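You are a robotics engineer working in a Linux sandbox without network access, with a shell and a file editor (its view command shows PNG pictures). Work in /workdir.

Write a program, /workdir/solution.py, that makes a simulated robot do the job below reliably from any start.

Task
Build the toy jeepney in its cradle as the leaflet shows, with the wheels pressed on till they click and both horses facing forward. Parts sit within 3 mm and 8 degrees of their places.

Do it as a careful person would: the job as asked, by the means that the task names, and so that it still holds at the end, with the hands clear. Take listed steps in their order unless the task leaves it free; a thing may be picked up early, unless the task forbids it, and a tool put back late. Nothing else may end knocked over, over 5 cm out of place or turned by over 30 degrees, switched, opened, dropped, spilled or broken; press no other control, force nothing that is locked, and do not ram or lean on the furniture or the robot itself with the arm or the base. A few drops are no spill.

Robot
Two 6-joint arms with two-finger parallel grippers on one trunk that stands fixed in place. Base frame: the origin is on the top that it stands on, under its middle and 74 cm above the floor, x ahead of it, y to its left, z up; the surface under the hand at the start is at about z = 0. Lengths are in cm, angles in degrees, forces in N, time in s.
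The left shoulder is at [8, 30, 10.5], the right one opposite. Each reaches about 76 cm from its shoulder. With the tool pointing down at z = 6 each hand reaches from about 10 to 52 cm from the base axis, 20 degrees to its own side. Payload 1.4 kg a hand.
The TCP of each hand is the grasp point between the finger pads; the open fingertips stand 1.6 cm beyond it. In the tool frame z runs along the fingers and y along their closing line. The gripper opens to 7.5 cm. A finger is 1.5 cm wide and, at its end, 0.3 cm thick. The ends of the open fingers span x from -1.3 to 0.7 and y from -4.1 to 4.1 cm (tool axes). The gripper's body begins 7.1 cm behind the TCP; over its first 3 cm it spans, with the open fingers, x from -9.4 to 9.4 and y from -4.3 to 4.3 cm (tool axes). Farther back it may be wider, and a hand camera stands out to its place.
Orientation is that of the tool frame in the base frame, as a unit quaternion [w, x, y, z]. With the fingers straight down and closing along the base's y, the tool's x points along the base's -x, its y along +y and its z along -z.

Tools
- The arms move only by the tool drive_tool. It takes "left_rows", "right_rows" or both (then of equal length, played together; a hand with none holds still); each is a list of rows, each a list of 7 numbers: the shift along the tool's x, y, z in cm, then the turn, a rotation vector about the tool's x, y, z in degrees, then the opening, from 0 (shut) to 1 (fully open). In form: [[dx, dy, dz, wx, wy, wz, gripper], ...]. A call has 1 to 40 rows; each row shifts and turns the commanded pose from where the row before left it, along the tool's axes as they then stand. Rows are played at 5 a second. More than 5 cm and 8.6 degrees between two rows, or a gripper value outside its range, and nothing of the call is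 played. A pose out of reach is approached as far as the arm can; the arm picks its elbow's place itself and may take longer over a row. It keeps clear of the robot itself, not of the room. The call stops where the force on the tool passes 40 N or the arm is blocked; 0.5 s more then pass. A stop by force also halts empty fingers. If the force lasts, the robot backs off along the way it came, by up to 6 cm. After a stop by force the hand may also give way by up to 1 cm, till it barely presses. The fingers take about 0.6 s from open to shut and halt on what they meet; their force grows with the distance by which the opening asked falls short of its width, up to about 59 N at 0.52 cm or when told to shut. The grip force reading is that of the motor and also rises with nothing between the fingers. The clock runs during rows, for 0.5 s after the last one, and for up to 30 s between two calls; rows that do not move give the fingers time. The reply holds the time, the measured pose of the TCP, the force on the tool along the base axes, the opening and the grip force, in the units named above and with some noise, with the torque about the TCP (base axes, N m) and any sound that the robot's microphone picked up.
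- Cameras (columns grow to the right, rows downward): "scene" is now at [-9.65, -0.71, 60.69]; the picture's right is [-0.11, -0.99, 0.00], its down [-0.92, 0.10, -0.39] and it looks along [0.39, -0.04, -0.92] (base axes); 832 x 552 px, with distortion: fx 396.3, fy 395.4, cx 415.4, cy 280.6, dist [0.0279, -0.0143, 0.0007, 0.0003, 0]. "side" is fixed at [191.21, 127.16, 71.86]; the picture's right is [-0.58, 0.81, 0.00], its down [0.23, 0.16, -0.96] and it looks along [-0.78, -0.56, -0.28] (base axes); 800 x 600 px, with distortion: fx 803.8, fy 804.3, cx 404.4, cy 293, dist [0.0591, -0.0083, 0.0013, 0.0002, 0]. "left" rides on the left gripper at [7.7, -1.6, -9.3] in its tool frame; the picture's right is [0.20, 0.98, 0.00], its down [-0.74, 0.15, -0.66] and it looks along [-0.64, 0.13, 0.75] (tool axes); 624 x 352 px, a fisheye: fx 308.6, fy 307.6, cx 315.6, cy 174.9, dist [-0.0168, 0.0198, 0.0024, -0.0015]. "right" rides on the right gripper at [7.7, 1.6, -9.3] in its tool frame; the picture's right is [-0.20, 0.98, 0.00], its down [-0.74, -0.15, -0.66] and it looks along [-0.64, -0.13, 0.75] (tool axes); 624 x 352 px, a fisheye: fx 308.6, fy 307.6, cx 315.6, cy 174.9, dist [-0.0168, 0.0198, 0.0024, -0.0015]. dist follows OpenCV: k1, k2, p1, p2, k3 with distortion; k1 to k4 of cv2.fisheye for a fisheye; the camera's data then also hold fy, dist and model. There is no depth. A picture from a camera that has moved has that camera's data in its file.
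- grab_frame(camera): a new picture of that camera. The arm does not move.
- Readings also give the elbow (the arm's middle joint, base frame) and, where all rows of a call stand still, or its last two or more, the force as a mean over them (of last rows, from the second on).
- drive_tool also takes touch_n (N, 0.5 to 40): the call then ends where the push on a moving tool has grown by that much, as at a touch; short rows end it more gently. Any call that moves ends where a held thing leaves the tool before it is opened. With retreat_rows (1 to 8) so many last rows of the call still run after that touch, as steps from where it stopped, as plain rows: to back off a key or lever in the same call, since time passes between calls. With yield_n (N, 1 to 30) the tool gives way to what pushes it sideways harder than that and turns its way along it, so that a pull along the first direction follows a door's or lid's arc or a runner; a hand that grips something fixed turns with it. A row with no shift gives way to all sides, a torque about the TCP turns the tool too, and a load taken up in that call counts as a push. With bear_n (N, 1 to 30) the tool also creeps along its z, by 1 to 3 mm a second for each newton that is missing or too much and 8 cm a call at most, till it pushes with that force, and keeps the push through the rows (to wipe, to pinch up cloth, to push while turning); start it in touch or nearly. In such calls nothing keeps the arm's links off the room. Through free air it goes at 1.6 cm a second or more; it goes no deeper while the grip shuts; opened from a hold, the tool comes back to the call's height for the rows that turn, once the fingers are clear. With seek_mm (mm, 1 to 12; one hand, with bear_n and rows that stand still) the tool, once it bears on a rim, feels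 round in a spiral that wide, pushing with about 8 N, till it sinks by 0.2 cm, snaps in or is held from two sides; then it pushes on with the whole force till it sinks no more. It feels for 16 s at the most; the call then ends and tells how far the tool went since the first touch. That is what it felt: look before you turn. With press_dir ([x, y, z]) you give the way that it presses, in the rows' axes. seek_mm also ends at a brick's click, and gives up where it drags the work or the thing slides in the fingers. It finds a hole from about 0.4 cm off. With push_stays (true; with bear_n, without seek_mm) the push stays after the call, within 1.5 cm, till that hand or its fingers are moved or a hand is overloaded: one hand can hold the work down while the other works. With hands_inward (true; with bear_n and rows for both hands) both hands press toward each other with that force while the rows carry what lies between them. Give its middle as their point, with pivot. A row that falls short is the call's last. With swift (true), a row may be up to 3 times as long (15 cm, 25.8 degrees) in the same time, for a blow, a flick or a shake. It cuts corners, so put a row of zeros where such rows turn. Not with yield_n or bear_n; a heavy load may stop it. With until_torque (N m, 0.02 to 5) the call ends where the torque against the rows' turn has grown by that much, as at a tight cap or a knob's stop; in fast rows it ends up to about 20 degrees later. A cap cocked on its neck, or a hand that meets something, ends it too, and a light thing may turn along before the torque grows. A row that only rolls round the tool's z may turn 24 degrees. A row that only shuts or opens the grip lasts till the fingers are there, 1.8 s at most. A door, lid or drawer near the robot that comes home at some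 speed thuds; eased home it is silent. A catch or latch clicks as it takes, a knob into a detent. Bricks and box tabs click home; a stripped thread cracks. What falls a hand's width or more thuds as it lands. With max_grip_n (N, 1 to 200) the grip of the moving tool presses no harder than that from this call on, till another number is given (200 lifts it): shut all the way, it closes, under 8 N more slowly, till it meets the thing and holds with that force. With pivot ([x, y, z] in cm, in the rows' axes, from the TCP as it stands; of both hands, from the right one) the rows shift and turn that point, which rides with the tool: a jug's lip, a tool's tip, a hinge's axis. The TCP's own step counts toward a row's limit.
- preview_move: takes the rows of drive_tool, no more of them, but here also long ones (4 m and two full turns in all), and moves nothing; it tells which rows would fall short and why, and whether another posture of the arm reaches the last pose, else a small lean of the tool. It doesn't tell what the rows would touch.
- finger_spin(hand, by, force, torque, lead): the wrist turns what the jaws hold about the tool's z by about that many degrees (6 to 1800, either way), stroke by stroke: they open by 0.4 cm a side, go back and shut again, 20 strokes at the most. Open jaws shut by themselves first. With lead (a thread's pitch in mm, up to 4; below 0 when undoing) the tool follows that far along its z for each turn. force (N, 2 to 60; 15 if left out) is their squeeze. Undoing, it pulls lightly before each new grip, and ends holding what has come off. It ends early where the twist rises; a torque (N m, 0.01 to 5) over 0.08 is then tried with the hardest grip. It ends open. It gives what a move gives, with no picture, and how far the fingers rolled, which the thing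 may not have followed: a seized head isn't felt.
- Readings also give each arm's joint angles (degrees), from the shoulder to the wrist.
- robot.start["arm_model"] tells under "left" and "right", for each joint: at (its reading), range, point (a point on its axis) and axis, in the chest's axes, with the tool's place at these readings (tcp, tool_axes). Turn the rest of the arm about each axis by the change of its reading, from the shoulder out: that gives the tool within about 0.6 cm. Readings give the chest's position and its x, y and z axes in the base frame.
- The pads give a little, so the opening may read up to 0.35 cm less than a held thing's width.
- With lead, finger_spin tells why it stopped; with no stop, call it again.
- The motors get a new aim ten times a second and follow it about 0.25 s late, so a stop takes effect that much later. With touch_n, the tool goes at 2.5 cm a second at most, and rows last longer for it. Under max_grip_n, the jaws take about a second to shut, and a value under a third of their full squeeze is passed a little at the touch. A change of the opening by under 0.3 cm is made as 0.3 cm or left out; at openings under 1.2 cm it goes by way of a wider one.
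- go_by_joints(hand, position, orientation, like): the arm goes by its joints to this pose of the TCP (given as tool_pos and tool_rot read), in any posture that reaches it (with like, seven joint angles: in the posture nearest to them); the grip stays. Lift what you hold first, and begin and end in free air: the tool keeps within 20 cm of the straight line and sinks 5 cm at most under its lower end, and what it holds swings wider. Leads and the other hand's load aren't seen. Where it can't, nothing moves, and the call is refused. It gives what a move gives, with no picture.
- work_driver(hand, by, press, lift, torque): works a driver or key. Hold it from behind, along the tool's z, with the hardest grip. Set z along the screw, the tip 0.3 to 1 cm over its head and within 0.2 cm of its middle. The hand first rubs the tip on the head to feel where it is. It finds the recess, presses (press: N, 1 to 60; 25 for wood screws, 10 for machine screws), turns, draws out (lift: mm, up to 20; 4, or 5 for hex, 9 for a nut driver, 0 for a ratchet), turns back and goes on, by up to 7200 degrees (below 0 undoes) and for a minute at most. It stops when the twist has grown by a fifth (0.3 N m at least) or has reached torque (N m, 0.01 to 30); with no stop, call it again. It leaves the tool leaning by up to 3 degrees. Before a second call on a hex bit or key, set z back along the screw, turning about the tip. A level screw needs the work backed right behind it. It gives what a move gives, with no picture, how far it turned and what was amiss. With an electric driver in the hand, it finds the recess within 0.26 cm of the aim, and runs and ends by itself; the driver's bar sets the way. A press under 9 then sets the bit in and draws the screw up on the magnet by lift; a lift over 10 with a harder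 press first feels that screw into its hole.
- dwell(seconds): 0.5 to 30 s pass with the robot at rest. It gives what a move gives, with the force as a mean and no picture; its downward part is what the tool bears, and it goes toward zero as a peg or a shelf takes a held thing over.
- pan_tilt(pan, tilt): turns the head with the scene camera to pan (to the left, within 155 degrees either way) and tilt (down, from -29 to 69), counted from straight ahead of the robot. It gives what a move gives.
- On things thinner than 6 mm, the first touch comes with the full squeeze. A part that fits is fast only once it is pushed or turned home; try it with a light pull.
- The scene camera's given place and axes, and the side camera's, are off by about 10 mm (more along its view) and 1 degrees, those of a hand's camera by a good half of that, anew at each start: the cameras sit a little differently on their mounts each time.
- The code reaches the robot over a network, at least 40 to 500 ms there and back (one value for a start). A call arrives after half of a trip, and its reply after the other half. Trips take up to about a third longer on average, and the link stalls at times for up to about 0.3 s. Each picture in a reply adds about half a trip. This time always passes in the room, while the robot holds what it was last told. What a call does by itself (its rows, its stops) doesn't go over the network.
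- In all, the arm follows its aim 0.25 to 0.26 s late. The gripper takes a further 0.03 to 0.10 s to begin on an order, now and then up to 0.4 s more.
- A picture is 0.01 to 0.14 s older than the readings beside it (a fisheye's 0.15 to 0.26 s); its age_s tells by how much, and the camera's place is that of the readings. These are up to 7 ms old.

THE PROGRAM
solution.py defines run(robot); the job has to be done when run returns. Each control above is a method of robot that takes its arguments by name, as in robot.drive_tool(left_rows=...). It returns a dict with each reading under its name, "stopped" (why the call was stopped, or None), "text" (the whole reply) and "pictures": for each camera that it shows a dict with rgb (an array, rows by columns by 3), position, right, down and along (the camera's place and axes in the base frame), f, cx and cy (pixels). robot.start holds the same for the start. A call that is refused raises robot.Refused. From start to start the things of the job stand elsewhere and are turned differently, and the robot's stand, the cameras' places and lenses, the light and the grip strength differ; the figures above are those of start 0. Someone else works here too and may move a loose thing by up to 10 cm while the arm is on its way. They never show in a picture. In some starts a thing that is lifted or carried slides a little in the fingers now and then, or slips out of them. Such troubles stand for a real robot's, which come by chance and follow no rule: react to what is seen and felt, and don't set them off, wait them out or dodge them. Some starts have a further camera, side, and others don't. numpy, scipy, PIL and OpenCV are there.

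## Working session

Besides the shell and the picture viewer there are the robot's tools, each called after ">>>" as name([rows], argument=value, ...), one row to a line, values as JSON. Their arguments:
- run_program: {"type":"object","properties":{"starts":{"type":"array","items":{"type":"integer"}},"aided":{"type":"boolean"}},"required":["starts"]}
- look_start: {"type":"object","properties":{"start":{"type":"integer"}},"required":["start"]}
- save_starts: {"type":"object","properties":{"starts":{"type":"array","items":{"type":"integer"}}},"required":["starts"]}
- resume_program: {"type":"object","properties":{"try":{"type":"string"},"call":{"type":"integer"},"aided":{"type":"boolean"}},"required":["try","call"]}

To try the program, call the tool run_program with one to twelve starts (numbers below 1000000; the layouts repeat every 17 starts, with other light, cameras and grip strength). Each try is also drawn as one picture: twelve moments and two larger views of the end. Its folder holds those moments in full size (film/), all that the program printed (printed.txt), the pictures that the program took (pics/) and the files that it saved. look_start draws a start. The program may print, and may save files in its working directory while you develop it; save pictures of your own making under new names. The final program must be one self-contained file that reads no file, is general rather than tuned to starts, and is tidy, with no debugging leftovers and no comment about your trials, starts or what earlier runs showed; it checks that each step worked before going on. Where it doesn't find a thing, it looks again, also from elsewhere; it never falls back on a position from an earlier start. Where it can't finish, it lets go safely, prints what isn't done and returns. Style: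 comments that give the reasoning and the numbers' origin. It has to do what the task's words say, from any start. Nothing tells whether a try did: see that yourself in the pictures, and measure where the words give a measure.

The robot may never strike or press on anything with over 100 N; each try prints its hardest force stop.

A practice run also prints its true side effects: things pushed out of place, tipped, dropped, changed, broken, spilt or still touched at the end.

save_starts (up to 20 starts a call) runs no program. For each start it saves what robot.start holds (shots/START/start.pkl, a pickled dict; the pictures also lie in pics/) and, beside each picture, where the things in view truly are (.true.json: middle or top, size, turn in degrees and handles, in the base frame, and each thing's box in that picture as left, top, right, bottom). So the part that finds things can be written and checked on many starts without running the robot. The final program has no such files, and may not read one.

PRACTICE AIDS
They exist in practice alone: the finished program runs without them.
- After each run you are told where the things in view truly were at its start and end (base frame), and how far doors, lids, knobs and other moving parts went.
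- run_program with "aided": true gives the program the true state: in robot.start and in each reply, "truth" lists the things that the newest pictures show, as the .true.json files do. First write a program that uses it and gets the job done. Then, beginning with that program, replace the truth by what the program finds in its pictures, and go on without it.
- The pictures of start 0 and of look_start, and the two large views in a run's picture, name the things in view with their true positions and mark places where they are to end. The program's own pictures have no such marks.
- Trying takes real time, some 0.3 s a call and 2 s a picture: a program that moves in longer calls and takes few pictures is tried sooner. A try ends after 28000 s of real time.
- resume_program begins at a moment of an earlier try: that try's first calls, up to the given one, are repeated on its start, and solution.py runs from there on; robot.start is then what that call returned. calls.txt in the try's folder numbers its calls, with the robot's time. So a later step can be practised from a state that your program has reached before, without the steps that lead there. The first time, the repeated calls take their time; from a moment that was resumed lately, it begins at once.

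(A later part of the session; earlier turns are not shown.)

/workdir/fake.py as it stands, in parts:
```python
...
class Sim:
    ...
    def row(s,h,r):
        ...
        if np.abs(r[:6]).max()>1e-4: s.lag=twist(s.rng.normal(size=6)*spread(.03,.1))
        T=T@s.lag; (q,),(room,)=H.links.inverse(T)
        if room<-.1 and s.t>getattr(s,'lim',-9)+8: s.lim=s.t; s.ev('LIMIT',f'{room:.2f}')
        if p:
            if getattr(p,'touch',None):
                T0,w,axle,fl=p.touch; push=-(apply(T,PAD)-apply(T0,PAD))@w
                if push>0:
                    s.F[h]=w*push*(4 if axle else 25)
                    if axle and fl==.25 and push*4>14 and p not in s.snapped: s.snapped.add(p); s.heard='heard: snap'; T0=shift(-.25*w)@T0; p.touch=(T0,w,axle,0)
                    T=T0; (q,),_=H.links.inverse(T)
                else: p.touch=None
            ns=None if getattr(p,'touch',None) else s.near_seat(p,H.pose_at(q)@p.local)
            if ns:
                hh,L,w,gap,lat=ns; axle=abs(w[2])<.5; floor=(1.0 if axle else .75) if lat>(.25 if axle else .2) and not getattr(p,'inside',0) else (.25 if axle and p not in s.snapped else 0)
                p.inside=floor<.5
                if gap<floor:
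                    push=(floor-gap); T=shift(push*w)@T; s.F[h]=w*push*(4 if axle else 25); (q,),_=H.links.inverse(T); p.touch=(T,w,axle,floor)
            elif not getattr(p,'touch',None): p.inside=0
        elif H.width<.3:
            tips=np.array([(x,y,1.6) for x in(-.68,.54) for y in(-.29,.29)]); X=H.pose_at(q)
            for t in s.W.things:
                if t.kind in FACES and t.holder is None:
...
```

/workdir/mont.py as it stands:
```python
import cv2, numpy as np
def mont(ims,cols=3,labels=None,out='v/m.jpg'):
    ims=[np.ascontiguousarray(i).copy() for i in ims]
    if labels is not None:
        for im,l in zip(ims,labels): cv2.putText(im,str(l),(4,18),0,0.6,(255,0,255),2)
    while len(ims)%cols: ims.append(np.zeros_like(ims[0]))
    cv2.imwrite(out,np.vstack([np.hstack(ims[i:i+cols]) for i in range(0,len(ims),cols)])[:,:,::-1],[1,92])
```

```bash
cd /workdir; cat t56.py; export OMP_NUM_THREADS=1 OPENBLAS_NUM_THREADS=1; timeout 200 python t56.py | cut -c1-200 | head -70
```

```text
import glob
S=[];F=[]
for d in sorted(glob.glob('runs/01[23]_*')):
    seq=[]; snap=False; fo=None
    for l in open(d+'/log.txt'):
        w=l.split()
        if 'rows' in w and 'F' in w:
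            i=w.index('F'); fo=sum(float(x)**2 for x in w[i+1:i+4])**.5; snap|='snap' in l
        if 'press' in w and w[3]=='press': seq.append(f'{float(w[5]):.2f}/{fo:.0f}')
        elif ('hover' in w or 'MOVE' in w):
            if seq: (S if snap else F).append(d[-2:]+':'+' '.join(seq))
            seq=[]; snap=False
print('SNAP',len(S)); print(' | '.join(sorted(S,key=lambda s:-float(s[3:].split('/')[0]))[:14])); print(' | '.join(s for s in S if s.count('/')>2))
print('FAIL',len(F)); print(' | '.join(sorted(F,key=lambda s:float(s[3:].split('/')[0]))[:16]))
SNAP 41
38:0.11/1 -0.73/12 | 50:0.10/6 -0.98/12 | 43:0.05/2 -0.30/16 | 39:0.03/2 -0.35/14 | 38:-0.02/6 -0.34/16 | 47:-0.02/2 -0.36/15 | 35:-0.03/5 -0.29/11 | 42:-0.03/5 -0.35/16 | 36:-0.05/3 -0.38/16 | 42:-0.

FAIL 47
50:0.23/10 -0.16/21 -0.21/22 -0.40/21 -0.86/33 | 50:0.29/12 0.17/20 0.05/21 -0.11/19 | 42:0.36/11 -0.01/22 -0.03/23 -0.17/20 -0.56/31 | 50:0.38/8 0.14/15 -0.10/21 -0.31/27 -0.55/33 | 50:0.39/9 -0.07/1
```

```bash
cd /workdir; sed -i "s/fl==.25 and push/fl==.1 and push/; s/T0=shift(-.25\*w)@T0/T0=shift(-.1*w)@T0/; s/else (.25 if axle and p not in s.snapped else 0)/else (.1 if axle and p not in s.snapped else 0)/" fake.py; export OMP_NUM_THREADS=1 OPENBLAS_NUM_THREADS=1; (timeout 1500 python fake.py 0 > o1.txt 2>&1 &) ; cat src/j_planner.py src/i_grips.py
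```

```text
# ----------------------------------------------------------------------------------------------
# Planning the next move of a part: straight to its seat, or by way of one or two stops, where
# it gets another grip or another hand. Costs are in about the risk of a tilt of 40 degrees.
# ----------------------------------------------------------------------------------------------
Move = collections.namedtuple("Move", "cost part hand grip width skew opening seat")

# Beyond the reach of a square grip, the fingers may close askew: the part then leans over and turns
# on the spot (degrees) into line with the pads. A slot lets it lean, but its board would turn too.
SKEWS = sorted((abs(lean) / 4 + abs(turn) / 8, lean, turn)
               for lean in (0, -8, 8, -16, 16) for turn in (0, -5, 5, -10, 10, -20, 20, -30, 30, -45, 45))
TURN_IN_SLOT, STOP_COST = 10, 5
SIGHT = np.array([-0.6, 0, 0.8])        # from the hand's camera to the pads, in the tool frame
# The cost of standing a part upright on the table, where it may tip over.
TOP_HEAVY = {"wheel": 4, "panel": 4, "windscreen": 4, "horse": 3}


class Planner:
    def __init__(self, world, part, without=(), keep_off=(), failed=()):
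        """`without` are things taken to be gone; stops are to be far from the places `keep_off`;
        grips and stops like those of the `failed` moves are dearer."""
        self.world, self.part, self.without, self.keep_off = world, part, [part, *without], keep_off
        self.grips, self.hands = Grips(part), list(world.hands.values())
        self.spaces = [Space(world, hand, OPEN, self.without, other_parked=True) for hand in self.hands]
        self.take, self.skew, self.opening = map(np.array, zip(*map(self.takes, self.spaces)))
        self.shunned, self.failed = np.zeros(self.take.shape), [move for move in failed if move.part is part]
        for move in self.failed:
            unlike = np.linalg.norm((self.grips.pose - move.grip) * (3, 3, 3, 1), axis=(1, 2))
            self.shunned[self.hands.index(move.hand)] += 4 * ramp(unlike, 3, 1)
        if not isinstance(part.holder, Hand):
            self.take, self.shunned = self.take + self.shunned, 0

    def costs(self, space, T, spare=SPARE_TO_TAKE, way_out=LIFT):
        return pose_costs(space, T @ self.grips.pose, self.grips.width + spare, way_out)

    def takes(self, space):
        """For each grip, the cost of taking the part where it is, and the skew and opening for that."""
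        grips, part = self.grips, self.part
        cost, skews, openings = np.full(len(grips.cost), np.inf), grips.pose.copy(), grips.width.copy()
        if isinstance(part.holder, Hand):
            cost[0] = 0 if part.holder is space.hand else np.inf
            return cost, skews, openings
        X = part.pose @ grips.pose
        for extra, lean, turn in SKEWS[:1] if part.kind == "wheel" else SKEWS:
            if part.holder is not None:
                extra += abs(turn) / 3 if abs(turn) <= TURN_IN_SLOT else np.inf
            # What costs much more than the best take can't win, not even if it spares a stop.
            i = np.flatnonzero((np.minimum(cost, cost.min() + STOP_COST + 3) > extra + grips.cost) & (X[:, 2, 2] < -0.3))
            if len(i):
                skew = skewed(X[i], lean, turn)
                opening = np.minimum(grips.width[i] + SPARE_TO_TAKE + np.hypot(lean, turn) / 14, OPEN)
                new = extra + grips.cost[i] + pose_costs(space, X[i] @ skew, opening, LIFT)
                for k in np.flatnonzero(new < cost[i]):
                    if not extra or straddles(part.shape, grips.pose[i[k]] @ skew[k], opening[k]):
                        cost[i[k]], skews[i[k]], openings[i[k]] = new[k], skew[k], opening[k]
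        return cost, skews, openings

    def leaves(self, seat):
        """For each hand and grip, the cost of setting the part into the seat."""
        strays = [(thing.shape, thing.pose) for thing in self.world.things
                  if thing.known and thing.holder is None and thing not in self.without and thing.kind in FACES]
        swept = np.vstack([apply(shift(out * way_out_of(seat)) @ seat_pose(seat), self.part.shape.skin) for out in (0, 0.7, 1.4)])
        if gaps(swept, np.zeros(len(swept)), strays).min() < 0.6:
            return np.full(self.take.shape, np.inf)
        return self.grips.best_in_family(self.poor_view(seat) + np.array([
            self.costs(space, seat_pose(seat), SPARE_TO_LEAVE, way_out_of(seat)) for space in self.spaces]))

    def poor_view(self, seat):
        """A camera that looks level can't tell how far the part is from a slot or a peg below it.
        That is worst for a bench, which has to meet two pegs at once."""
        sight = (seat_pose(seat) @ self.grips.pose)[:, 2, :3] @ SIGHT
        weight = 0 if seat.holder is None else {"wheel": 0, "bench": 10}.get(self.part.kind, 5)
        return weight * ramp(-sight, 0.5, 0.1)

    def best(self, total, seat):
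        h, k = np.unravel_index(total.argmin(), total.shape)
        return Move(total[h, k], self.part, self.hands[h], self.grips.pose[k], self.grips.width[k],
                    self.skew[h, k], self.opening[h, k], seat)

    def next_move(self, seat):
        leave = self.leaves(seat)
        direct = self.best(self.take + self.shunned + leave, seat)
        if direct.cost < STOP_COST + 2 or np.isinf(leave.min()):
            return direct
        return min(direct, self.to_stop(leave), key=lambda move: move.cost)

    def to_stop(self, leave=0):
        """The best move to a stop, if it costs `leave` to finish with each hand and grip. Stops on
        the table are first rated as if it were bare, and in full only once they seem best."""
        stops = self.slot_stops() + self.table_stops() if np.isfinite(self.take.min()) else []
        if not stops:
            return self.best(self.take + np.inf, None)
        stops, extra = [stop for stop, _ in stops], STOP_COST + np.array([cost for _, cost in stops], float)
        for move in self.failed:
            extra += [2 * (np.linalg.norm((seat_pose(stop) - seat_pose(move.seat))[:3, 3]) < 2) for stop in stops]
        bare = [Space(self.world, hand, OPEN, self.world.things, other_parked=True) for hand in self.hands]

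        def rate(stop, spaces):
            return [self.costs(space, seat_pose(stop)) for space in spaces]
        exact = np.array([stop.holder is not None for stop in stops])
        work = np.array([rate(stop, self.spaces if full else bare) for stop, full in zip(stops, exact)], np.float32)
        unseen = np.array([[self.poor_view(stop)] for stop in stops], np.float32)
        while True:
            down, up = self.grips.best_in_family(work + unseen), work + self.grips.cost
            last = extra + (up + leave).min((1, 2))
            onward = np.minimum(last, extra + (up + (down + last[:, None, None]).min(0)).min((1, 2)))
            total = self.take + down + onward[:, None, None]
            k = total.min((1, 2)).argmin()
            if exact[k] or np.isinf(total[k].min()):
                return self.best(total[k], stops[k])
            work[k], exact[k] = rate(stops[k], self.spaces), True

    def wanted_free(self, place):
        return any(np.linalg.norm(place[:2] - spot[:2]) < 10 + self.part.shape.radius for spot in self.keep_off)

    def slot_stops(self):
        """Empty slots in the boards, either way round. A panel also stands on end in a windscreen's."""
        kind, stops = self.part.kind, []
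        for board in (thing for thing in self.world.things if thing.known and thing.kind.endswith("board")):
            others = [(thing.shape, thing.pose) for thing in self.world.things
                      if thing.known and thing not in (board, self.part)]
            for slot_kind, T, _ in board_slots(1 if board.kind == "left board" else -1):
                ways = [np.eye(4)] * (slot_kind == kind)
                if (slot_kind, kind) == ("windscreen", "panel"):
                    ways = [flat(0, 0, np.pi / 2) @ resting(kind, (0, turn, 0)) for turn in (-90, 90)]
                place = apply(board.pose @ T, [(0, 0, 0.5)])
                if gaps(place, np.zeros(1), others)[0] > 0.8 and not self.wanted_free(place[0]):
                    stops += [(Seat(board, T @ flat(0, 0, yaw) @ way, LIFT), 1) for way in ways for yaw in (0, np.pi)]
        return stops

    def stances(self):
        """The ways of leaving the part on the table, with their costs. One that has tumbled may have
        to be turned over by stages; and at a pinch it is let go of just as it hangs, from close above."""
        part = self.part
        turns = [((0, 0, 0), TOP_HEAVY.get(part.kind, 0))] + [((0, 90, 0), 3)] * (part.kind == "bench")
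        if part.kind == "wheel" or part.tumbled:
            turns += [(turn, 1) for turn in TUMBLED.get(part.kind, ())]
        stances = [(resting(part.kind, turn), cost) for turn, cost in turns]
        if isinstance(part.holder, Hand):
            hanging = rotvec(rot([0, np.pi, 0]) @ part.local[:3, :3]) / DEG
            stances.append((shift(0.6 * UP) @ resting(part.kind, hanging), 15))
        return stances

    def table_stops(self):
        """Poses on bare table, in the best spots for each hand and for both together."""
        world, bodies, kind = self.world, self.world.bodies([self.part]), self.part.kind
        spots = np.array([(x, y, 1.0) for x in np.arange(-30, 70, 3) for y in np.arange(-50, 100, 3)])
        spots = spots[world.on_table(spots, 3) & (gaps(spots, np.zeros(len(spots)), bodies) > 2.5)]
        spots = spots[[not self.wanted_free(spot) for spot in spots]]
        elbow_room = cKDTree(np.vstack([apply(T, shape.skin) for shape, T in bodies])).query(spots)[0]
        # A hand works best 25 to 42 cm from its foot, and in front of the head's pole.
        awkward = np.array([np.maximum(np.abs(np.linalg.norm(spots - hand.links.foot, axis=1) - 33.5) - 8.5, 0)
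                            for hand in self.hands]) + np.maximum(5 - spots[:, 0], 0)
        chosen = []
        for weights, count in (((0.5, 0), 5), ((0.5, 0.5), 3)):
            merit = np.minimum(elbow_room, 12) - weights @ awkward
            for _ in range(min(count, len(spots))):
                chosen.append(merit.argmax())
                merit[np.linalg.norm(spots - spots[chosen[-1]], axis=1) < 5] -= 3
        skin, yaws = self.part.shape.skin[::3], np.arange(0, 360, 24) * DEG

        def comes_down_freely(T):
            swept = np.vstack([apply(T, skin) + up * UP for up in (0, 3.5)])
            return gaps(swept, np.zeros(len(swept)), bodies).min() > 2
        poses = [(flat(*spots[k, :2], yaw) @ stance, cost) for k in set(chosen) for stance, cost in self.stances()
                 for yaw in (yaws[:1] if kind == "wheel" and abs(stance[2, 1]) > 0.99 else yaws)]
        return [(Seat(None, T, LIFT), cost) for T, cost in poses if comes_down_freely(T)]


# ----------------------------------------------------------------------------------------------
# A part beyond the reach of any grip is drawn nearer. With the hand rolled on its side and nearly
# level, the shut fingers reach 7 cm farther than a grip does. On a flat top they would only slide,
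# as they rub no harder than the table: their sloping underside has to lie on a far edge.
# ----------------------------------------------------------------------------------------------
CELL, CELLS = 0.2, 45       # height maps: cm a cell, and cells to either side of the part's middle
GRID = np.stack(np.meshgrid(*[np.arange(-CELLS, CELLS + 1) * CELL] * 2, 0, indexing="ij"), -1)[:, :, 0]


def height_map(shape, T):
    rays = unit(GRID.reshape(-1, 3) - 1000 * UP)
    depth = shape.cast(apply(inv(T), 1000 * UP), rays @ T[:3, :3])[0]
    return np.maximum(1000 + depth * rays[:, 2], 0).reshape(GRID.shape[:2])


def resting_heights(heights, R):
    """Over each cell: the height of the tool point at which the shut fingers, turned by R, touch
    the part, and where (x, y) they touch it."""
    ring = np.concatenate([np.linspace(a, b, 25) for a, b in itertools.pairwise([(0, -1), (0, 1), (1, 1), (1, -1), (0, -1)])])
    points = np.vstack([np.c_[0.54 + (back - 0.54) * ring[:, 0], outer * ring[:, 1], np.full(len(ring), z)] @ R.T
                        for z in np.arange(1.6, -3, -0.08) for back, _, outer in [finger_section(z)]])
    points = points[np.argsort(points[:, 2])]
    cells, lowest = np.unique(np.rint(points[:, :2] / CELL).astype(int), axis=0, return_index=True)
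    padded, n = np.pad(heights, CELLS), len(heights)
    touching = np.array([padded[i:i + n, j:j + n] - z for (i, j), z in zip(cells + CELLS, points[lowest, 2])], np.float32)
    return touching.max(0), GRID[..., :2] + cells[touching.argmax(0)] * CELL


def chance_of_holding(resting_at, contact, way):
    """For each cell, the chance that the part follows a pull along `way`. The fingers should rise
    squarely along the pull, also if they come down 0.4 cm off, should have no drop beside them, and
    should pull in line with the part's middle. The weights come from a friction model of the parts."""
    slope = np.stack(np.gradient(cv2.blur(resting_at, (3, 3)), CELL), -1)
    rise = slope @ way
    square = rise / (np.linalg.norm(slope, axis=2) + 1e-6)
    merit = (1.3 * square + minimum_filter(square, 5).clip(0, 1) + 3 * minimum_filter(rise, 5).clip(0, 0.25)
             - 1.4 * np.minimum(resting_at - minimum_filter(resting_at, 5), 1)
             - 0.45 * np.abs(contact @ (way[1], -way[0])) - 0.3 * np.maximum(contact @ way, 0))
    return ((minimum_filter(rise, 3) > 0.12) & (minimum_filter(square, 3) > 0.4)) / (1 + np.exp(0.2 - merit))


def plan_drag(world, hand, part, tried):
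    """The tool's pose in the part's frame and the shift to make, or None. It shuns the spots (part's
    frame) that have been `tried`."""
    middle = apply(part.pose, part.shape.centre)
    frame = flat(*middle[:2], np.arctan2(*(middle - hand.links.foot)[1::-1]))     # x points away from the arm
    heights, skin = height_map(part.shape, inv(frame) @ part.pose), apply(part.pose, part.shape.skin)
    pulls = []
    for turn in np.arange(-60, 61, 15) * DEG:
        way = -np.array([np.cos(turn), np.sin(turn), 0])
        free = [gaps(skin + cm * frame[:3, :3] @ way, np.zeros(len(skin)), world.obstacles([part])).min() > 0.8
                for cm in range(2, 10)]
        length = 1 + np.argmin([*free, False])
        pulls += [length * way] * int(length > 2)
    fresh = np.ones(heights.shape)
    for spot in tried:
        fresh *= 1 - 0.4 * ramp(np.linalg.norm((GRID - apply(inv(frame) @ part.pose, spot))[..., :2], axis=2), 2.5, 1)
    options = []
    for tilt, roll in itertools.product(range(50, 76, 5), (-105, -90, -75, -60, -30, 0, 30, 60, 75, 90, 105)):
        R = hand.links.forward([0, 0, np.pi / 2, (90 - tilt) * DEG, 0, roll * DEG])[0][0, :3, :3]
        resting_at, contact = resting_heights(heights, R)
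        for pull in pulls:
            gain = -pull[0] * chance_of_holding(resting_at, contact, unit(pull[:2])) * fresh
            i, j = np.nonzero(gain > 0.5)
            X = np.tile(pose(R), (len(i), 1, 1))
            X[:, :3, 3] = np.c_[GRID[i, j, :2], resting_at[i, j]]
            room = hand.postures(shift(1.5 * UP) @ frame @ X)[1]
            gain = gain[i, j] * (1 - 0.25 * ramp(room, 8 * DEG, 0)) * (room > 2 * DEG)
            options += [(gain[k], frame @ X[k], frame[:3, :3] @ pull) for k in np.argsort(-gain)[:6:2] if gain[k]]
    space, balls = Space(world, hand, 0, [part], other_parked=True), hand_balls(0, 0)
    for gain, X, pull in sorted(options, key=lambda option: -option[0]):
        q, room = hand.postures(np.array([shift(share * pull) @ X for share in np.linspace(0, 1, 6)]))
        lies_on_it = gaps(apply(shift(0.3 * UP) @ X, balls[:, :3]), balls[:, 3], [(part.shape, part.pose)]).min() < 0
        if room.min() > 1 * DEG and space.clearance(q).min() > 0.45 and not lies_on_it:
            trace("gain", gain)
            return inv(part.pose) @ X, pull
    return None


# ----------------------------------------------------------------------------------------------
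# Grips. A grip is the tool's pose in a part's frame. Grips that differ only by a turn under
# which the part looks the same form a family: any member may take it and any other set it down.
# ----------------------------------------------------------------------------------------------
def off_centre(spot, axis, offsets, cost):
    """Spots to either side, for a part that lies flat: the tips then stay above the table. They
    stand 0.7 cm beyond the spot, and 1 cm at a slant."""
    return [(np.add(spot, side * by * np.eye(3)[axis]), cost + by) for side in SIDES for by in offsets]


# Per kind: closing axis, width there, and pairs of (where the pads go, extra cost).
FACES = {
    "wheel": [(0, 4.36, [((0, 0.15, 0), 0), *off_centre((0, 0, 0), 1, [0.5], 0.5)])],
    "bench": [(1, 1.5, [((0, 0, 1.65), 0), ((-2.2, 0, 1.65), 0.5), ((-4.2, 0, 1.65), 1.5), ((-3.5, 0, 0.9), 2)])],
    "bonnet": [(1, 5.46, [((0, 0, 2.2), 0), ((-2, 0, 2.3), 0.7), ((2, 0, 2.3), 0.7)])],
    "roof": [(1, 3.86, [((1.3, 0, 2.15), 0), ((-1.2, 0, 2.15), 0.3)])],
    "panel": [(1, 0.66, [((x, 0, 5.0), (x / 5) ** 2) for x in (0, -3.6, 3.6, -6.6, 6.6)])],
    "windscreen": [(0, 0.66, [((0, y, 5.0), abs(y) / 4) for y in (0, -2.3, 2.3)]), (1, 6.06, [((0, 0, 4.6), 0.8)])],
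    "sign": [(0, 0.66, [((0, 0, 1.7), 0)]), (1, 5.12, [((0, 0, 1.7), 0.8)])],
    "horse": [(1, 0.58, [((-0.05, 0, 1.95), 0), ((-0.9, 0, 2.6), 1.0)])],
}
# More of them for a part that has tumbled.
EDGES = {
    "bench": [(2, 2.12, off_centre((-3.5, 0, 1.06), 1, [0.35], 2) + off_centre((0, 0, 1.06), 1, [0.35], 1.5))],
    "panel": [(2, 6.17, off_centre((-4.5, 0, 3.08), 1, [0.55, 0.8], 2.5) + off_centre((4.5, 0, 3.08), 1, [0.55, 0.8], 2.5))],
    "windscreen": [(1, 6.06, off_centre((0, 0, 3.2), 0, [0.55, 0.8], 2.5))],
    "sign": [(1, 5.12, off_centre((0, 0, 1.7), 0, [0.55, 0.8], 2.5))],
    "horse": [(0, 2.47, off_centre((0.18, 0, 1.7), 1, [0.55, 0.8], 4))],
}
SPARE_TO_TAKE, SPARE_TO_LEAVE = 1.2, 0.7    # cm that the fingers open beyond the part's width
LIFT = 1.5 * UP     # frees a part from any slot or peg, with 0.7 cm to spare

# A place for a part: its pose in a holder's frame (None: the table), and the shift that frees it.
Seat = collections.namedtuple("Seat", "holder local way_out")


def seat_pose(seat):
    return seat.local if seat.holder is None else seat.holder.pose @ seat.local


def way_out_of(seat):
    return seat.way_out if seat.holder is None else seat.holder.pose[:3, :3] @ seat.way_out


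def same_looking_turns(kind):
    if kind == "wheel":
        return np.array([pose(rot([0, a, 0])) for a in np.arange(0, 360, 15) * DEG])
    return np.array([np.eye(4)] + [flat(0, 0, np.pi)] * (kind in ("bench", "sign")))


@functools.lru_cache(maxsize=None)
def grips_on(kind, tumbled):
    """Rows of (pose, width, extra cost), for every tilt at which the hand keeps clear of the part."""
    rows = []
    for (axis, width, spots), sign in itertools.product(FACES[kind] + EDGES.get(kind, []) * tumbled, SIDES):
        closing, fingers = sign * np.eye(3)[axis], np.eye(3)[axis - 1]
        balls = hand_balls(round(min(width + 0.6, OPEN), 1), 0)
        for (spot, cost), tilt in itertools.product(spots, np.arange(0, 360, 10) * DEG):
            T = pose(np.c_[np.cross(closing, fingers), closing, fingers] @ rot([0, tilt, 0]), spot) @ shift(-PAD)
            if (SHAPES[kind].distance(apply(T, balls[:, :3])) > balls[:, 3] - 0.05).all():
                rows.append((T, width, cost))
    return rows


class Grips:
    """All grips on a part, family after family; if it is in a hand, that grip comes first."""

    def __init__(self, part):
        rows = [(inv(part.local), part.holder.width, 0)] if isinstance(part.holder, Hand) else []
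        poses, widths, costs = map(np.array, zip(*rows, *grips_on(part.kind, part.tumbled)))
        turns = same_looking_turns(part.kind)
        self.size, self.pose = len(turns), (turns @ poses[:, None]).reshape(-1, 4, 4)
        self.width, self.cost = np.repeat(widths, self.size), np.repeat(costs, self.size)

    def best_in_family(self, costs):
        """For each grip (last axis), the least cost among the members of its family."""
        return np.repeat(costs.reshape(*costs.shape[:-1], -1, self.size).min(-1), self.size, axis=-1)


def skewed(X, lean, turn):
    """For tool poses X, the step about the pads that leans the closing line and turns it about the upright."""
    up, steps = X[:, 2, :3], np.tile(np.eye(4), (len(X), 1, 1))
    leaned = Rotation.from_rotvec(lean * DEG * np.cross(up, (0, 1, 0)))
    steps[:, :3, :3] = (Rotation.from_rotvec(turn * DEG * up) * leaned).as_matrix()
    return shift(PAD) @ steps @ shift(-PAD)


def straddles(shape, T, opening):
    """Whether the open fingers can come to the pose T, in a part's frame, without touching it."""
    balls = hand_balls(round(opening, 1), 0)
    balls = np.vstack([balls[balls[:, 2] > -5] - (0, 0, back, 0) for back in (0, 1.5)])
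    return (shape.distance(apply(T, balls[:, :3])) - balls[:, 3]).min() > 0.2


def pose_costs(space, X, openings, way_out):
    """The cost (inf: impossible) of working at tool poses X: the hand has to come and go along its
    fingers at that opening, and to make the shift `way_out`. Upright and roomy is cheap."""
    cost, openings = np.full(len(X), np.inf), np.minimum(np.broadcast_to(openings, len(X)), OPEN)
    hand, possible = space.hand, X[:, 2, 2] < -0.3
    for space.width in np.unique(openings[possible]):
        i = np.flatnonzero(possible & (openings == space.width))
        clear, room = np.full(len(X), FAR), np.full(len(X), np.inf)
        for back, out in ((0, 0), (STAND_OFF / 2, 0), (0, 1), (STAND_OFF, 0)):
            q, to_limits = hand.postures(shift(out * way_out) @ X[i] @ shift(0, 0, -back))
            room[i] = np.minimum(room[i], to_limits)
            if back < STAND_OFF:        # at a pinch, half the stand-off will do
                i, q = i[to_limits > 1 * DEG], q[to_limits > 1 * DEG]
            if len(i):
                clear[i] = np.minimum(clear[i], space.clearance(q))
            i = i[clear[i] > 0]
        cost[i] = 2 * (np.arccos(np.clip(-X[i, 2, 2], -1, 1)) ** 2 + ramp(room[i], 12 * DEG, 0) ** 2 +
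                       ramp(clear[i], 0.6, 0) ** 2)
    return cost
```

```bash
cd /workdir; cat seg.sh; bash seg.sh 013_start42 300 325 | cut -c1-210; cat src/b_kit.py
```

```text
# seg.sh RUN from to : condensed log
awk -v a=$2 -v b=$3 '$1+0>=a && $1+0<=b' $(ls -d runs/*$1)/log.txt | grep -v -E "   fit|corners" | sed -E 's/ +/ /g; s/ [0-9.]+ [0-9.]+m / /; s/in hand.*//; s/stops so far.*//; s/ w [0-9.]+//; s/look (.*)\|\|/look/' | cut -c1-${4:-130}
 300 l rows 3 lag 0.03 0.24 0.36 | -0.5 -0.4 0.1 F 6 -2 5 
 300 seated -0.01 0.00 0.05 | -0.1 0.2 0.1 
 300 seated -0.01 0.00 0.05 | -0.1 0.2 0.1 
 301 l rows 8 lag -0.04 0.03 0.07 | -0.1 -0.0 0.0 F 0 -1 -2 
 302 look true 5.7 1.9 5.9 yaw 0 err -0.03 0.07 0.07
 302 LEFT bench -0.01 -0.01 0.13 | -0.5 -0.6 -0.5
 303 l rows 18 lag -0.10 -0.11 0.15 | 0.0 -0.4 -0.6 F 7 -2 2 
 304 look true 5.7 1.9 5.9 yaw 0 err -0.02 0.07 0.03
 304 LEFT bench -0.01 -0.01 0.09 | -0.3 -0.6 -0.4
 304 MOVE windscreen left cost 5.0 grip 0.00 -0.21 5.88 | -116.4 -116.4 -20.5 skew -15 0 -5 to chassis
 305 l rows 34 lag 0.09 -0.15 0.25 | 0.4 0.3 0.0 F -8 4 -2 
 306 look true 14.3 14.6 3.9 yaw 2 err -0.10 0.06 -0.05
 307 l rows 4 lag 0.17 -0.07 0.43 | 0.3 0.4 -0.1 F -1 1 2 
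 308 look true 14.3 14.6 3.9 yaw 2 err -0.10 0.09 -0.06
 309 l rows 2 lag 0.19 -0.09 0.34 | 0.2 0.5 -0.4 F 4 -3 2 
 310 l rows 5 lag 0.05 -0.10 0.30 | 0.3 0.2 -0.3 F 1 -1 1 
 311 l rows 2 lag -0.00 -0.05 0.27 | -0.1 -0.1 -0.3 F -7 3 -0 
 311 gripped 0.58 of 0.66 off 0.18 -0.05 0.09 | 0.3 0.6 -0.1
 312 l rows 4 lag -0.03 -0.10 0.23 | 0.3 -0.2 -0.2 F -3 2 -0 
 313 look true 14.8 14.8 5.4 yaw 2 err -0.09 0.15 -0.14
 314 l rows 10 lag 0.15 -0.05 0.07 | 0.2 0.1 -0.8 F -3 2 -2 
 315 look true -4.2 0.0 10.9 yaw -1 err -0.04 0.02 -0.24
 316 l rows 4 lag 0.15 0.12 0.14 | 0.1 0.5 -0.4 F 0 -0 1 
 317 look true -4.7 -0.1 9.3 yaw 0 err 0.08 0.00 -0.27
 318 l rows 2 lag 0.10 0.22 0.16 | 0.1 0.4 -0.2 F -3 1 -1 
 319 l rows 2 lag 0.07 0.21 0.09 | -0.1 0.3 0.0 F -2 4 -1 
 319 hover 0.00 0.06 1.04 | 0.1 0.1 0.3 
 320 l rows 5 lag -0.02 0.19 0.16 | -0.1 0.1 -0.2 F 2 -2 1 
 320 seated 0.01 0.08 0.44 | 0.2 0.1 -0.3 
 321 l rows 3 lag -0.01 0.13 0.16 | -0.2 -0.2 -0.6 F -2 3 -1 
 321 seated 0.03 0.01 0.11 | 0.3 0.2 -0.3 
 322 l rows 2 lag -0.12 0.16 0.11 | -0.1 -0.5 -0.5 F 3 -3 1 
 322 seated -0.02 0.15 -0.06 | 0.4 -0.1 0.0 
 323 l rows 2 lag -0.13 0.16 0.05 | -0.0 -0.8 -0.4 F -1 1 -2 
 323 seated 0.01 0.06 -0.02 | 0.3 -0.1 0.1 
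 324 l rows 8 lag -0.15 0.07 0.01 | 0.2 -0.6 -0.5 F -1 2 -3 
 325 look true -4.4 -0.1 7.9 yaw -1 err -0.00 0.05 -0.11
 325 LEFT windscreen 0.00 -0.01 -0.06 | 0.0 0.2 -0.8
 325 MOVE bonnet left cost 4.9 grip -0.54 0.00 2.93 | 0.0 150.0 0.0 skew -5 0 -9 to chassis


# ----------------------------------------------------------------------------------------------
# The kit, as measured from close pictures. Each part's frame has the jeepney's front towards -x
# and z = 0 at its underside; a wheel's origin is its middle, with the hub towards +y.
# ----------------------------------------------------------------------------------------------
SIDES = (-1, 1)
DECK, RAIL_TOP, WALL = 4.78, 5.49, 0.23
AXLES_X, AXLE_Z, AXLE_TIP, COLLAR = (-8.9, 7.1), 3.0, 5.4, 4.33
BOARD_TOP = 0.8


def chassis_solids():
    solids = [box(-12.57, 12.3, -4.17, 4.17, 3.65, DECK, BLACK),
              box(-13.36, -12.76, -4.46, 4.46, 3.5, 4.4, CHROME),      # bumper
              box(12.3, 13.38, -1.72, 1.72, 3.75, 3.95, CHROME),        # rear step
              box(-11.55, 11.37, -2.6, 2.6, 0, 1.94, WOOD),            # cradle
              box(-11.55, 11.37, -2.6, 2.6, 1.94, 3.65, ANY)]
    solids += socket(-4.39, 0, 0.47, 3.17, WALL, DECK, RAIL_TOP, BLACK)
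    for s in SIDES:
        solids += socket(4.19, s * 3.55, 7.61, 0.47, WALL, DECK, RAIL_TOP, BLACK, flush=s)
        for x in AXLES_X:
            solids += [box(x - 0.7, x + 0.7, s * 2.6, s * 4.2, 2.28, 3.65, BLACK),
                       rod((x, AXLE_Z), 0.57, 1, s * 4.2, s * COLLAR, CHROME),
                       rod((x, AXLE_Z), 0.26, 1, s * COLLAR, s * AXLE_TIP, CHROME, 0.22, 8)]
    for peg in [(2.2, 1.95), (2.2, -1.95), (9.2, 1.95), (9.2, -1.95), (-10.6, 0), (-6.8, 0)]:
        solids += [rod(peg, 0.29, 2, DECK, 5.39, WOOD, sides=10), rod(peg, 0.29, 2, 5.39, 5.62, WOOD, 0.18, 10)]
    return solids


def board_slots(side):
    """Kind, place and half opening of the slots in the parts board on that side of the chassis."""
    def slot(kind, x, y, degrees, z, half):
        return kind, flat(x, side * y, degrees * DEG, z), half
    hub_out = 0 if side > 0 else 180
    return [slot("wheel", -8.5, -4.0, hub_out, 3.0, (1.76, 0.84)), slot("wheel", 0, -4.0, hub_out, 3.0, (1.76, 0.84)),
            slot("panel", -4.0, 4.0, 0, BOARD_TOP, (7.66, 0.49)),
            slot("horse", 9.55, 4.8, 90 * side, BOARD_TOP, (0.48, 1.04)),
            slot("windscreen" if side > 0 else "sign", 9.5, -3.0, 0, BOARD_TOP, (0.5, 3.2 if side > 0 else 2.74))]


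def board_solids(side):
    solids = [box(-12.42, 12.42, -6.43, 6.43, 0, BOARD_TOP, WOOD)]
    for _, T, half in board_slots(side):
        solids += socket(*T[:2, 3], *half, WALL, BOARD_TOP, 1.52, WOOD, WOOD)
    return solids


def bonnet_solids():
    solids = [box(-3.47, 3.57, -2.73, 2.73, 0, 3.31, RED), box(-3.63, -3.47, -1.49, 1.49, 0.53, 2.9, ANY)]
    for s in SIDES:
        solids += [box(-2.86, 2.71, s * 2.73, s * 5.59, 0.78, 1.02, YELLOW),
                   rod((s * 2.16, 2.2), 0.47, 0, -3.75, -3.47, CHROME)]
        solids += socket(-1.79, s * 1.6, 1.02, 0.51, 0.2, 3.31, 4.0, RED)
    return solids


def roof_solids():
    solids = [box(-8.94, 8.94, -4.29, 4.29, 0.54, 1.16, BLUE), box(-2.54, 5.3, -1.96, 1.96, 1.16, 2.87, WOOD)]
    solids += [box(x - 0.14, x + 0.14, -1.98, 1.98, 1.16, 2.89, BLACK) for x in (-0.81, 3.64)]
    solids += socket(-7.08, 0, 0.47, 2.73, WALL, 1.16, 1.74, BLUE)
    for s in SIDES:
        solids += [box(-8.59, 9.0, s * 4.04, s * 4.3, 0, 0.54, YELLOW),
                   box(-5.65, 8.29, s * 3.83, s * 4.17, 1.16, 1.62, mirroring(BLUE, CHROME))]
    return solids


def panel_solids():
    bands = [(0, 0.8, ANY), (0.8, 2.23, RED), (2.23, 2.55, YELLOW), (2.55, 3.18, CHROME), (5.47, 6.17, YELLOW)]
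    return [box(-7.46, 7.46, -0.33, 0.33, *band) for band in bands] + \
           [box(x - 0.25, x + 0.25, -0.33, 0.33, 3.18, 5.47, CHROME) for x in (-7.21, -3.6, 0, 3.6, 7.21)]


def windscreen_solids():
    return [box(-0.33, 0.33, -3.03, 3.03, 0, 3.61, RED), box(-0.33, 0.33, -3.03, 3.03, 5.65, 6.15, RED),
            box(-0.1, 0.1, -2.7, 2.7, 3.61, 5.65, ANY)] + \
           [box(-0.33, 0.33, y - 0.18, y + 0.18, 3.61, 5.65, CHROME) for y in (-2.85, 0, 2.85)]


def wheel_solids():
    shoulders = [rod((0, 0), 2.18, 1, s * 0.5, s * 0.67, BLACK, 1.92, 24) for s in SIDES]
    return [rod((0, 0), 2.18, 1, -0.5, 0.5, BLACK, sides=24), *shoulders,
            rod((0, 0), 1.33, 1, 0.67, 0.7, YELLOW, sides=16), rod((0, 0), 0.79, 1, 0.7, 0.73, CHROME)]


def horse_solids():
    outlines = [[(-1.05, 0.55), (-0.6, 0.55), (-0.6, 1.4), (-1.05, 1.4)],      # forelegs
                [(0.5, 0.55), (0.9, 0.55), (0.9, 1.4), (0.5, 1.4)],            # hind legs
                [(-1.05, 1.4), (0.9, 1.4), (0.9, 2.35), (-1.05, 2.35)],        # body
                [(-1.05, 2.35), (-0.3, 2.35), (-0.9, 3.52), (-1.12, 2.8)],     # neck
                [(-1.7, 2.9), (-1.45, 2.6), (-1.12, 2.8), (-0.9, 3.52)],       # head
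                [(0.9, 1.8), (1.38, 1.25), (1.42, 1.55), (0.9, 2.25)]]         # tail
    return [box(-0.9, 0.9, -0.38, 0.38, 0, 0.55, CHROME)] + [prism(o, 1, -0.29, 0.29, CHROME) for o in outlines]


SHAPES = {kind: Shape(solids) for kind, solids in {
    "chassis": chassis_solids(), "left board": board_solids(1), "right board": board_solids(-1),
    "bonnet": bonnet_solids(), "roof": roof_solids(), "panel": panel_solids(),
    "windscreen": windscreen_solids(), "horse": horse_solids(), "wheel": wheel_solids(),
    "bench": [box(-4.97, 4.97, -0.78, 0.78, 0, 1.23, WOOD), box(-4.91, 4.91, -0.74, 0.74, 1.23, 2.12, GREEN)],
    "sign": [box(-0.33, 0.33, -2.56, 2.56, 0, 2.59, CREAM)],
    "leaflet": [prism([(-9.65, 0), (9.65, 0), (5.6, 26.5), (5.3, 26.5)], 1, -21, 21, PAPER)],
}.items()}


# The ways (rotation vectors, degrees) in which a part can lie, besides standing upright.
TUMBLED = {"wheel": [(90, 0, 0), (-90, 0, 0)], "sign": [(0, 90, 0)], "windscreen": [(0, 90, 0)], "panel": [(90, 0, 0)],
           "horse": [(90, 0, 0), (-90, 0, 0)], "bench": [(90, 0, 0), (180, 0, 0)]}


def resting(kind, degrees):
    """The pose of a part that lies on the table over the origin, turned by this rotation vector."""
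    shape, R = SHAPES[kind], rot(np.array(degrees) * DEG)
    middle = R @ shape.centre
    return pose(R, (-middle[0], -middle[1], -(shape.a @ R[2]).min()))


# The robot's own bodies that show in pictures: the fingers' slides, an arm's foot, the head's pole.
SLIDES = Shape([box(-9.0, 0.6, -4.5, 4.5, -9.0, -6.2, FINGER)])
FOOT = Shape([box(-3.8, 3.8, -10.2, 10.2, 0, 0.6, FINGER), rod((0, 0), 5.2, 2, 0.6, 14, FINGER)])
POLE = Shape([rod((0, 0), 4.6, 2, 0, 4.5, ANY), rod((0, 0), 3.4, 2, 4.5, 11, FINGER),
              prism([(-3, -2), (1.5, -2), (1.5, 2), (-3, 2)], 2, 11, 66, FINGER,
                    [(-17, -2), (-12, -2), (-12, 2), (-17, 2)])])


OPEN = 7.5
PAD = np.array([-0.1, 0, 0.9])      # the point between the pads, near their tips, that goes on a part


def hand_shape(width):
    """Both fingers in the tool frame: wedges with a straight front edge at +x."""
    sections = [(1.6, -0.68, 0, 0.29), (-1.04, -2.92, 0.06, 0.73), (-4.7, -6.25, 0.3, 2.25), (-6.6, -8.6, 0.3, 2.6)]
    solids = []
    for s in SIDES:
        rings = [[(x, s * (width / 2 + y)) for x, y in ((0.54, inner), (0.54, outer), (back, outer), (back, inner))]
                 for _, back, inner, outer in sections]
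        solids += [prism(rings[k], 2, sections[k][0], sections[k + 1][0], FINGER, rings[k + 1]) for k in range(3)]
    return Shape(solids)
```

```bash
cd /workdir; cat t41.py; cat load.py; grep -c . /tmp/fk/0/log.txt; grep "CHECK\|SETBACK" /tmp/fk/0/log.txt | tail -3
```

```text
from load import *
def f(v,n=1): return ' '.join(f'{x:.{n}f}' for x in np.ravel(v))
for s in map(int,sys.argv[1:]):
    W=true_world(s)
    for H in W.hands.values(): H.parking=np.r_[(-1 if H.name=='right' else 1)*1.8,FOLDED,0]
    H=W.hands['left']; horse=[t for t in W.things if t.kind=='horse' and t.holder.kind=='left board'][0]; b=horse.holder; T0=b.local
    W.things=[t for t in W.things if t is horse or t.kind not in FACES]
    u=unit((H.links.foot-horse.pose[:3,3])*(1,1,0)); print(s,'r',np.linalg.norm((H.links.foot-horse.pose[:3,3])[:2]).round(1),'to arm in board frame',u@T0[:3,:3])
    for yaw in(0,-10,10):
        out=[]
        for d in(-1.5,0,1.5,3,4.5):
            b.local=shift(d*u)@T0@flat(0,0,yaw*DEG); P=Planner(W,horse); k=P.take[0].argmin(); X=horse.pose@P.grips.pose[k]
            out.append(f'{d}: {P.take[0,k]:.1f} t{np.degrees(np.arccos(-X[2,2])):.0f} sk{np.linalg.norm(rotvec(P.skew[0,k][:3,:3]))/DEG:.0f}')
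        print('  yaw',yaw,' | '.join(out),flush=True)
import glob,pickle,time,os,sys
TR={'print':False,'log':[]}
def trace(what,*a):
    if 'hook' in TR: TR['hook'](what,*a)
for f in sorted(glob.glob('/workdir/src/*.py')): exec(compile(open(f).read(),f,'exec'))
np.set_printoptions(precision=2,suppress=True,linewidth=170)
from mont import mont
def draw(world,shot,scale=1,crop=None,gam=.8,scene=None):
    if scene is None:
        shot.hand.stand_at(shot.q,shot.width); scene=world.scene(shot.hand)
    im=cv2.resize((255*np.clip(shot.view.image/255.,0,1)**gam).astype(np.uint8),None,fx=scale,fy=scale,interpolation=cv2.INTER_CUBIC)
    for j in range(len(scene)):
        e=Edges(shot.view,[scene[j]]+scene[:j]+scene[j+1:],3/scale,2000)
        q=np.rint((e.pixels+.5)*scale-.5).astype(int); im[q[:,1],q[:,0]]=(255,0,255)
    if crop: x,y,w,h=[int(c*scale) for c in crop]; im=im[y:y+h,x:x+w]
    return im
NAMES={'jeepney chassis':'chassis','jeepney leaflet':'leaflet','toy roof':'roof','toy bonnet':'bonnet','toy bench':'bench','route sign':'sign','parts board':'board','toy wheel':'wheel','side panel':'panel','toy horse':'horse','windscreen':'windscreen'}
def survey(s):
    start=pickle.load(open(f'/workdir/shots/{s%17}/start.pkl','rb'))
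    _,L=pickle.load(open(sorted(glob.glob(f'/workdir/runs/00[678]_start{s}/log.pkl'))[-1],'rb'))
    tr={}
    for h,r,g in L:
        for t in g['truth']: tr[NAMES.get(t['name']),tuple(t['centre'])]=t
    W=World(start); shots=[]
    for h,r,g in L:
        H=W.hands[h]; shots.append(Shot(H,H.links.inverse(quaternion_pose(r,h))[0][0],r[h+'_width'],View(g['pictures'][h])))
    return W,shots,tr
def true_world(s):
    """World with true poses"""
    import lay
    start=pickle.load(open(f'/workdir/shots/{s}/start.pkl','rb')); tr={}
    for t in lay.things(s): tr[NAMES.get(t['name']),tuple(t['centre'])]=t
    for f in glob.glob(f'/workdir/runs/00[467]_start{s}/log.pkl'):
        L=pickle.load(open(f,'rb'))
        for x in (L[1] if isinstance(L,tuple) else L):
            for t in x[-1].get('truth',[]): tr[NAMES.get(t['name']),tuple(t['centre'])]=t
    W=World(start); z=spread(.01,.01)
    for h,H in W.hands.items(): H.stand_at(np.radians([0,-20,90,80,0,0]),7.5)
    g=lambda k:[t for (kk,_),t in tr.items() if kk==k]
    t=g('chassis')[0]; C=flat(*t['centre'][:2],t['yaw']*DEG); W.add('chassis').put(None,C,z)
    for t in g('panel'):
        side=1 if apply(inv(C),t['centre'])[1]>0 else -1
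        b=W.add('left board' if side>0 else 'right board'); b.put(None,flat(*t['centre'][:2],t['yaw']*DEG)@shift(4,-4*side,0),z)
        for k,T,_ in board_slots(side)[:5 if side>0 else 4]: W.add(k).put(b,T,z)
    for t in g('leaflet')[:1]: W.add('leaflet').put(None,flat(*t['centre'][:2],(t['yaw']+90)*DEG),z)
    if not g('leaflet'): W.add('leaflet').put(None,C@shift(28,-2,0),z)
    for k in ('bench','bonnet','roof','sign'):
        for t in g(k): W.add(k).put(None,flat(*t['centre'][:2],t['yaw']*DEG,.8*(k=='sign' and s==5)),z)
    return W
_wi=World.__init__
def _wi2(s,start):
    _wi(s,start)
    for n,h in s.hands.items(): h.lens=Lens(start['pictures'][n])
World.__init__=_wi2
_vi=View.__init__
View.__init__=lambda s,p,t=None:_vi(s,p,[] if t is None else t)
27
```

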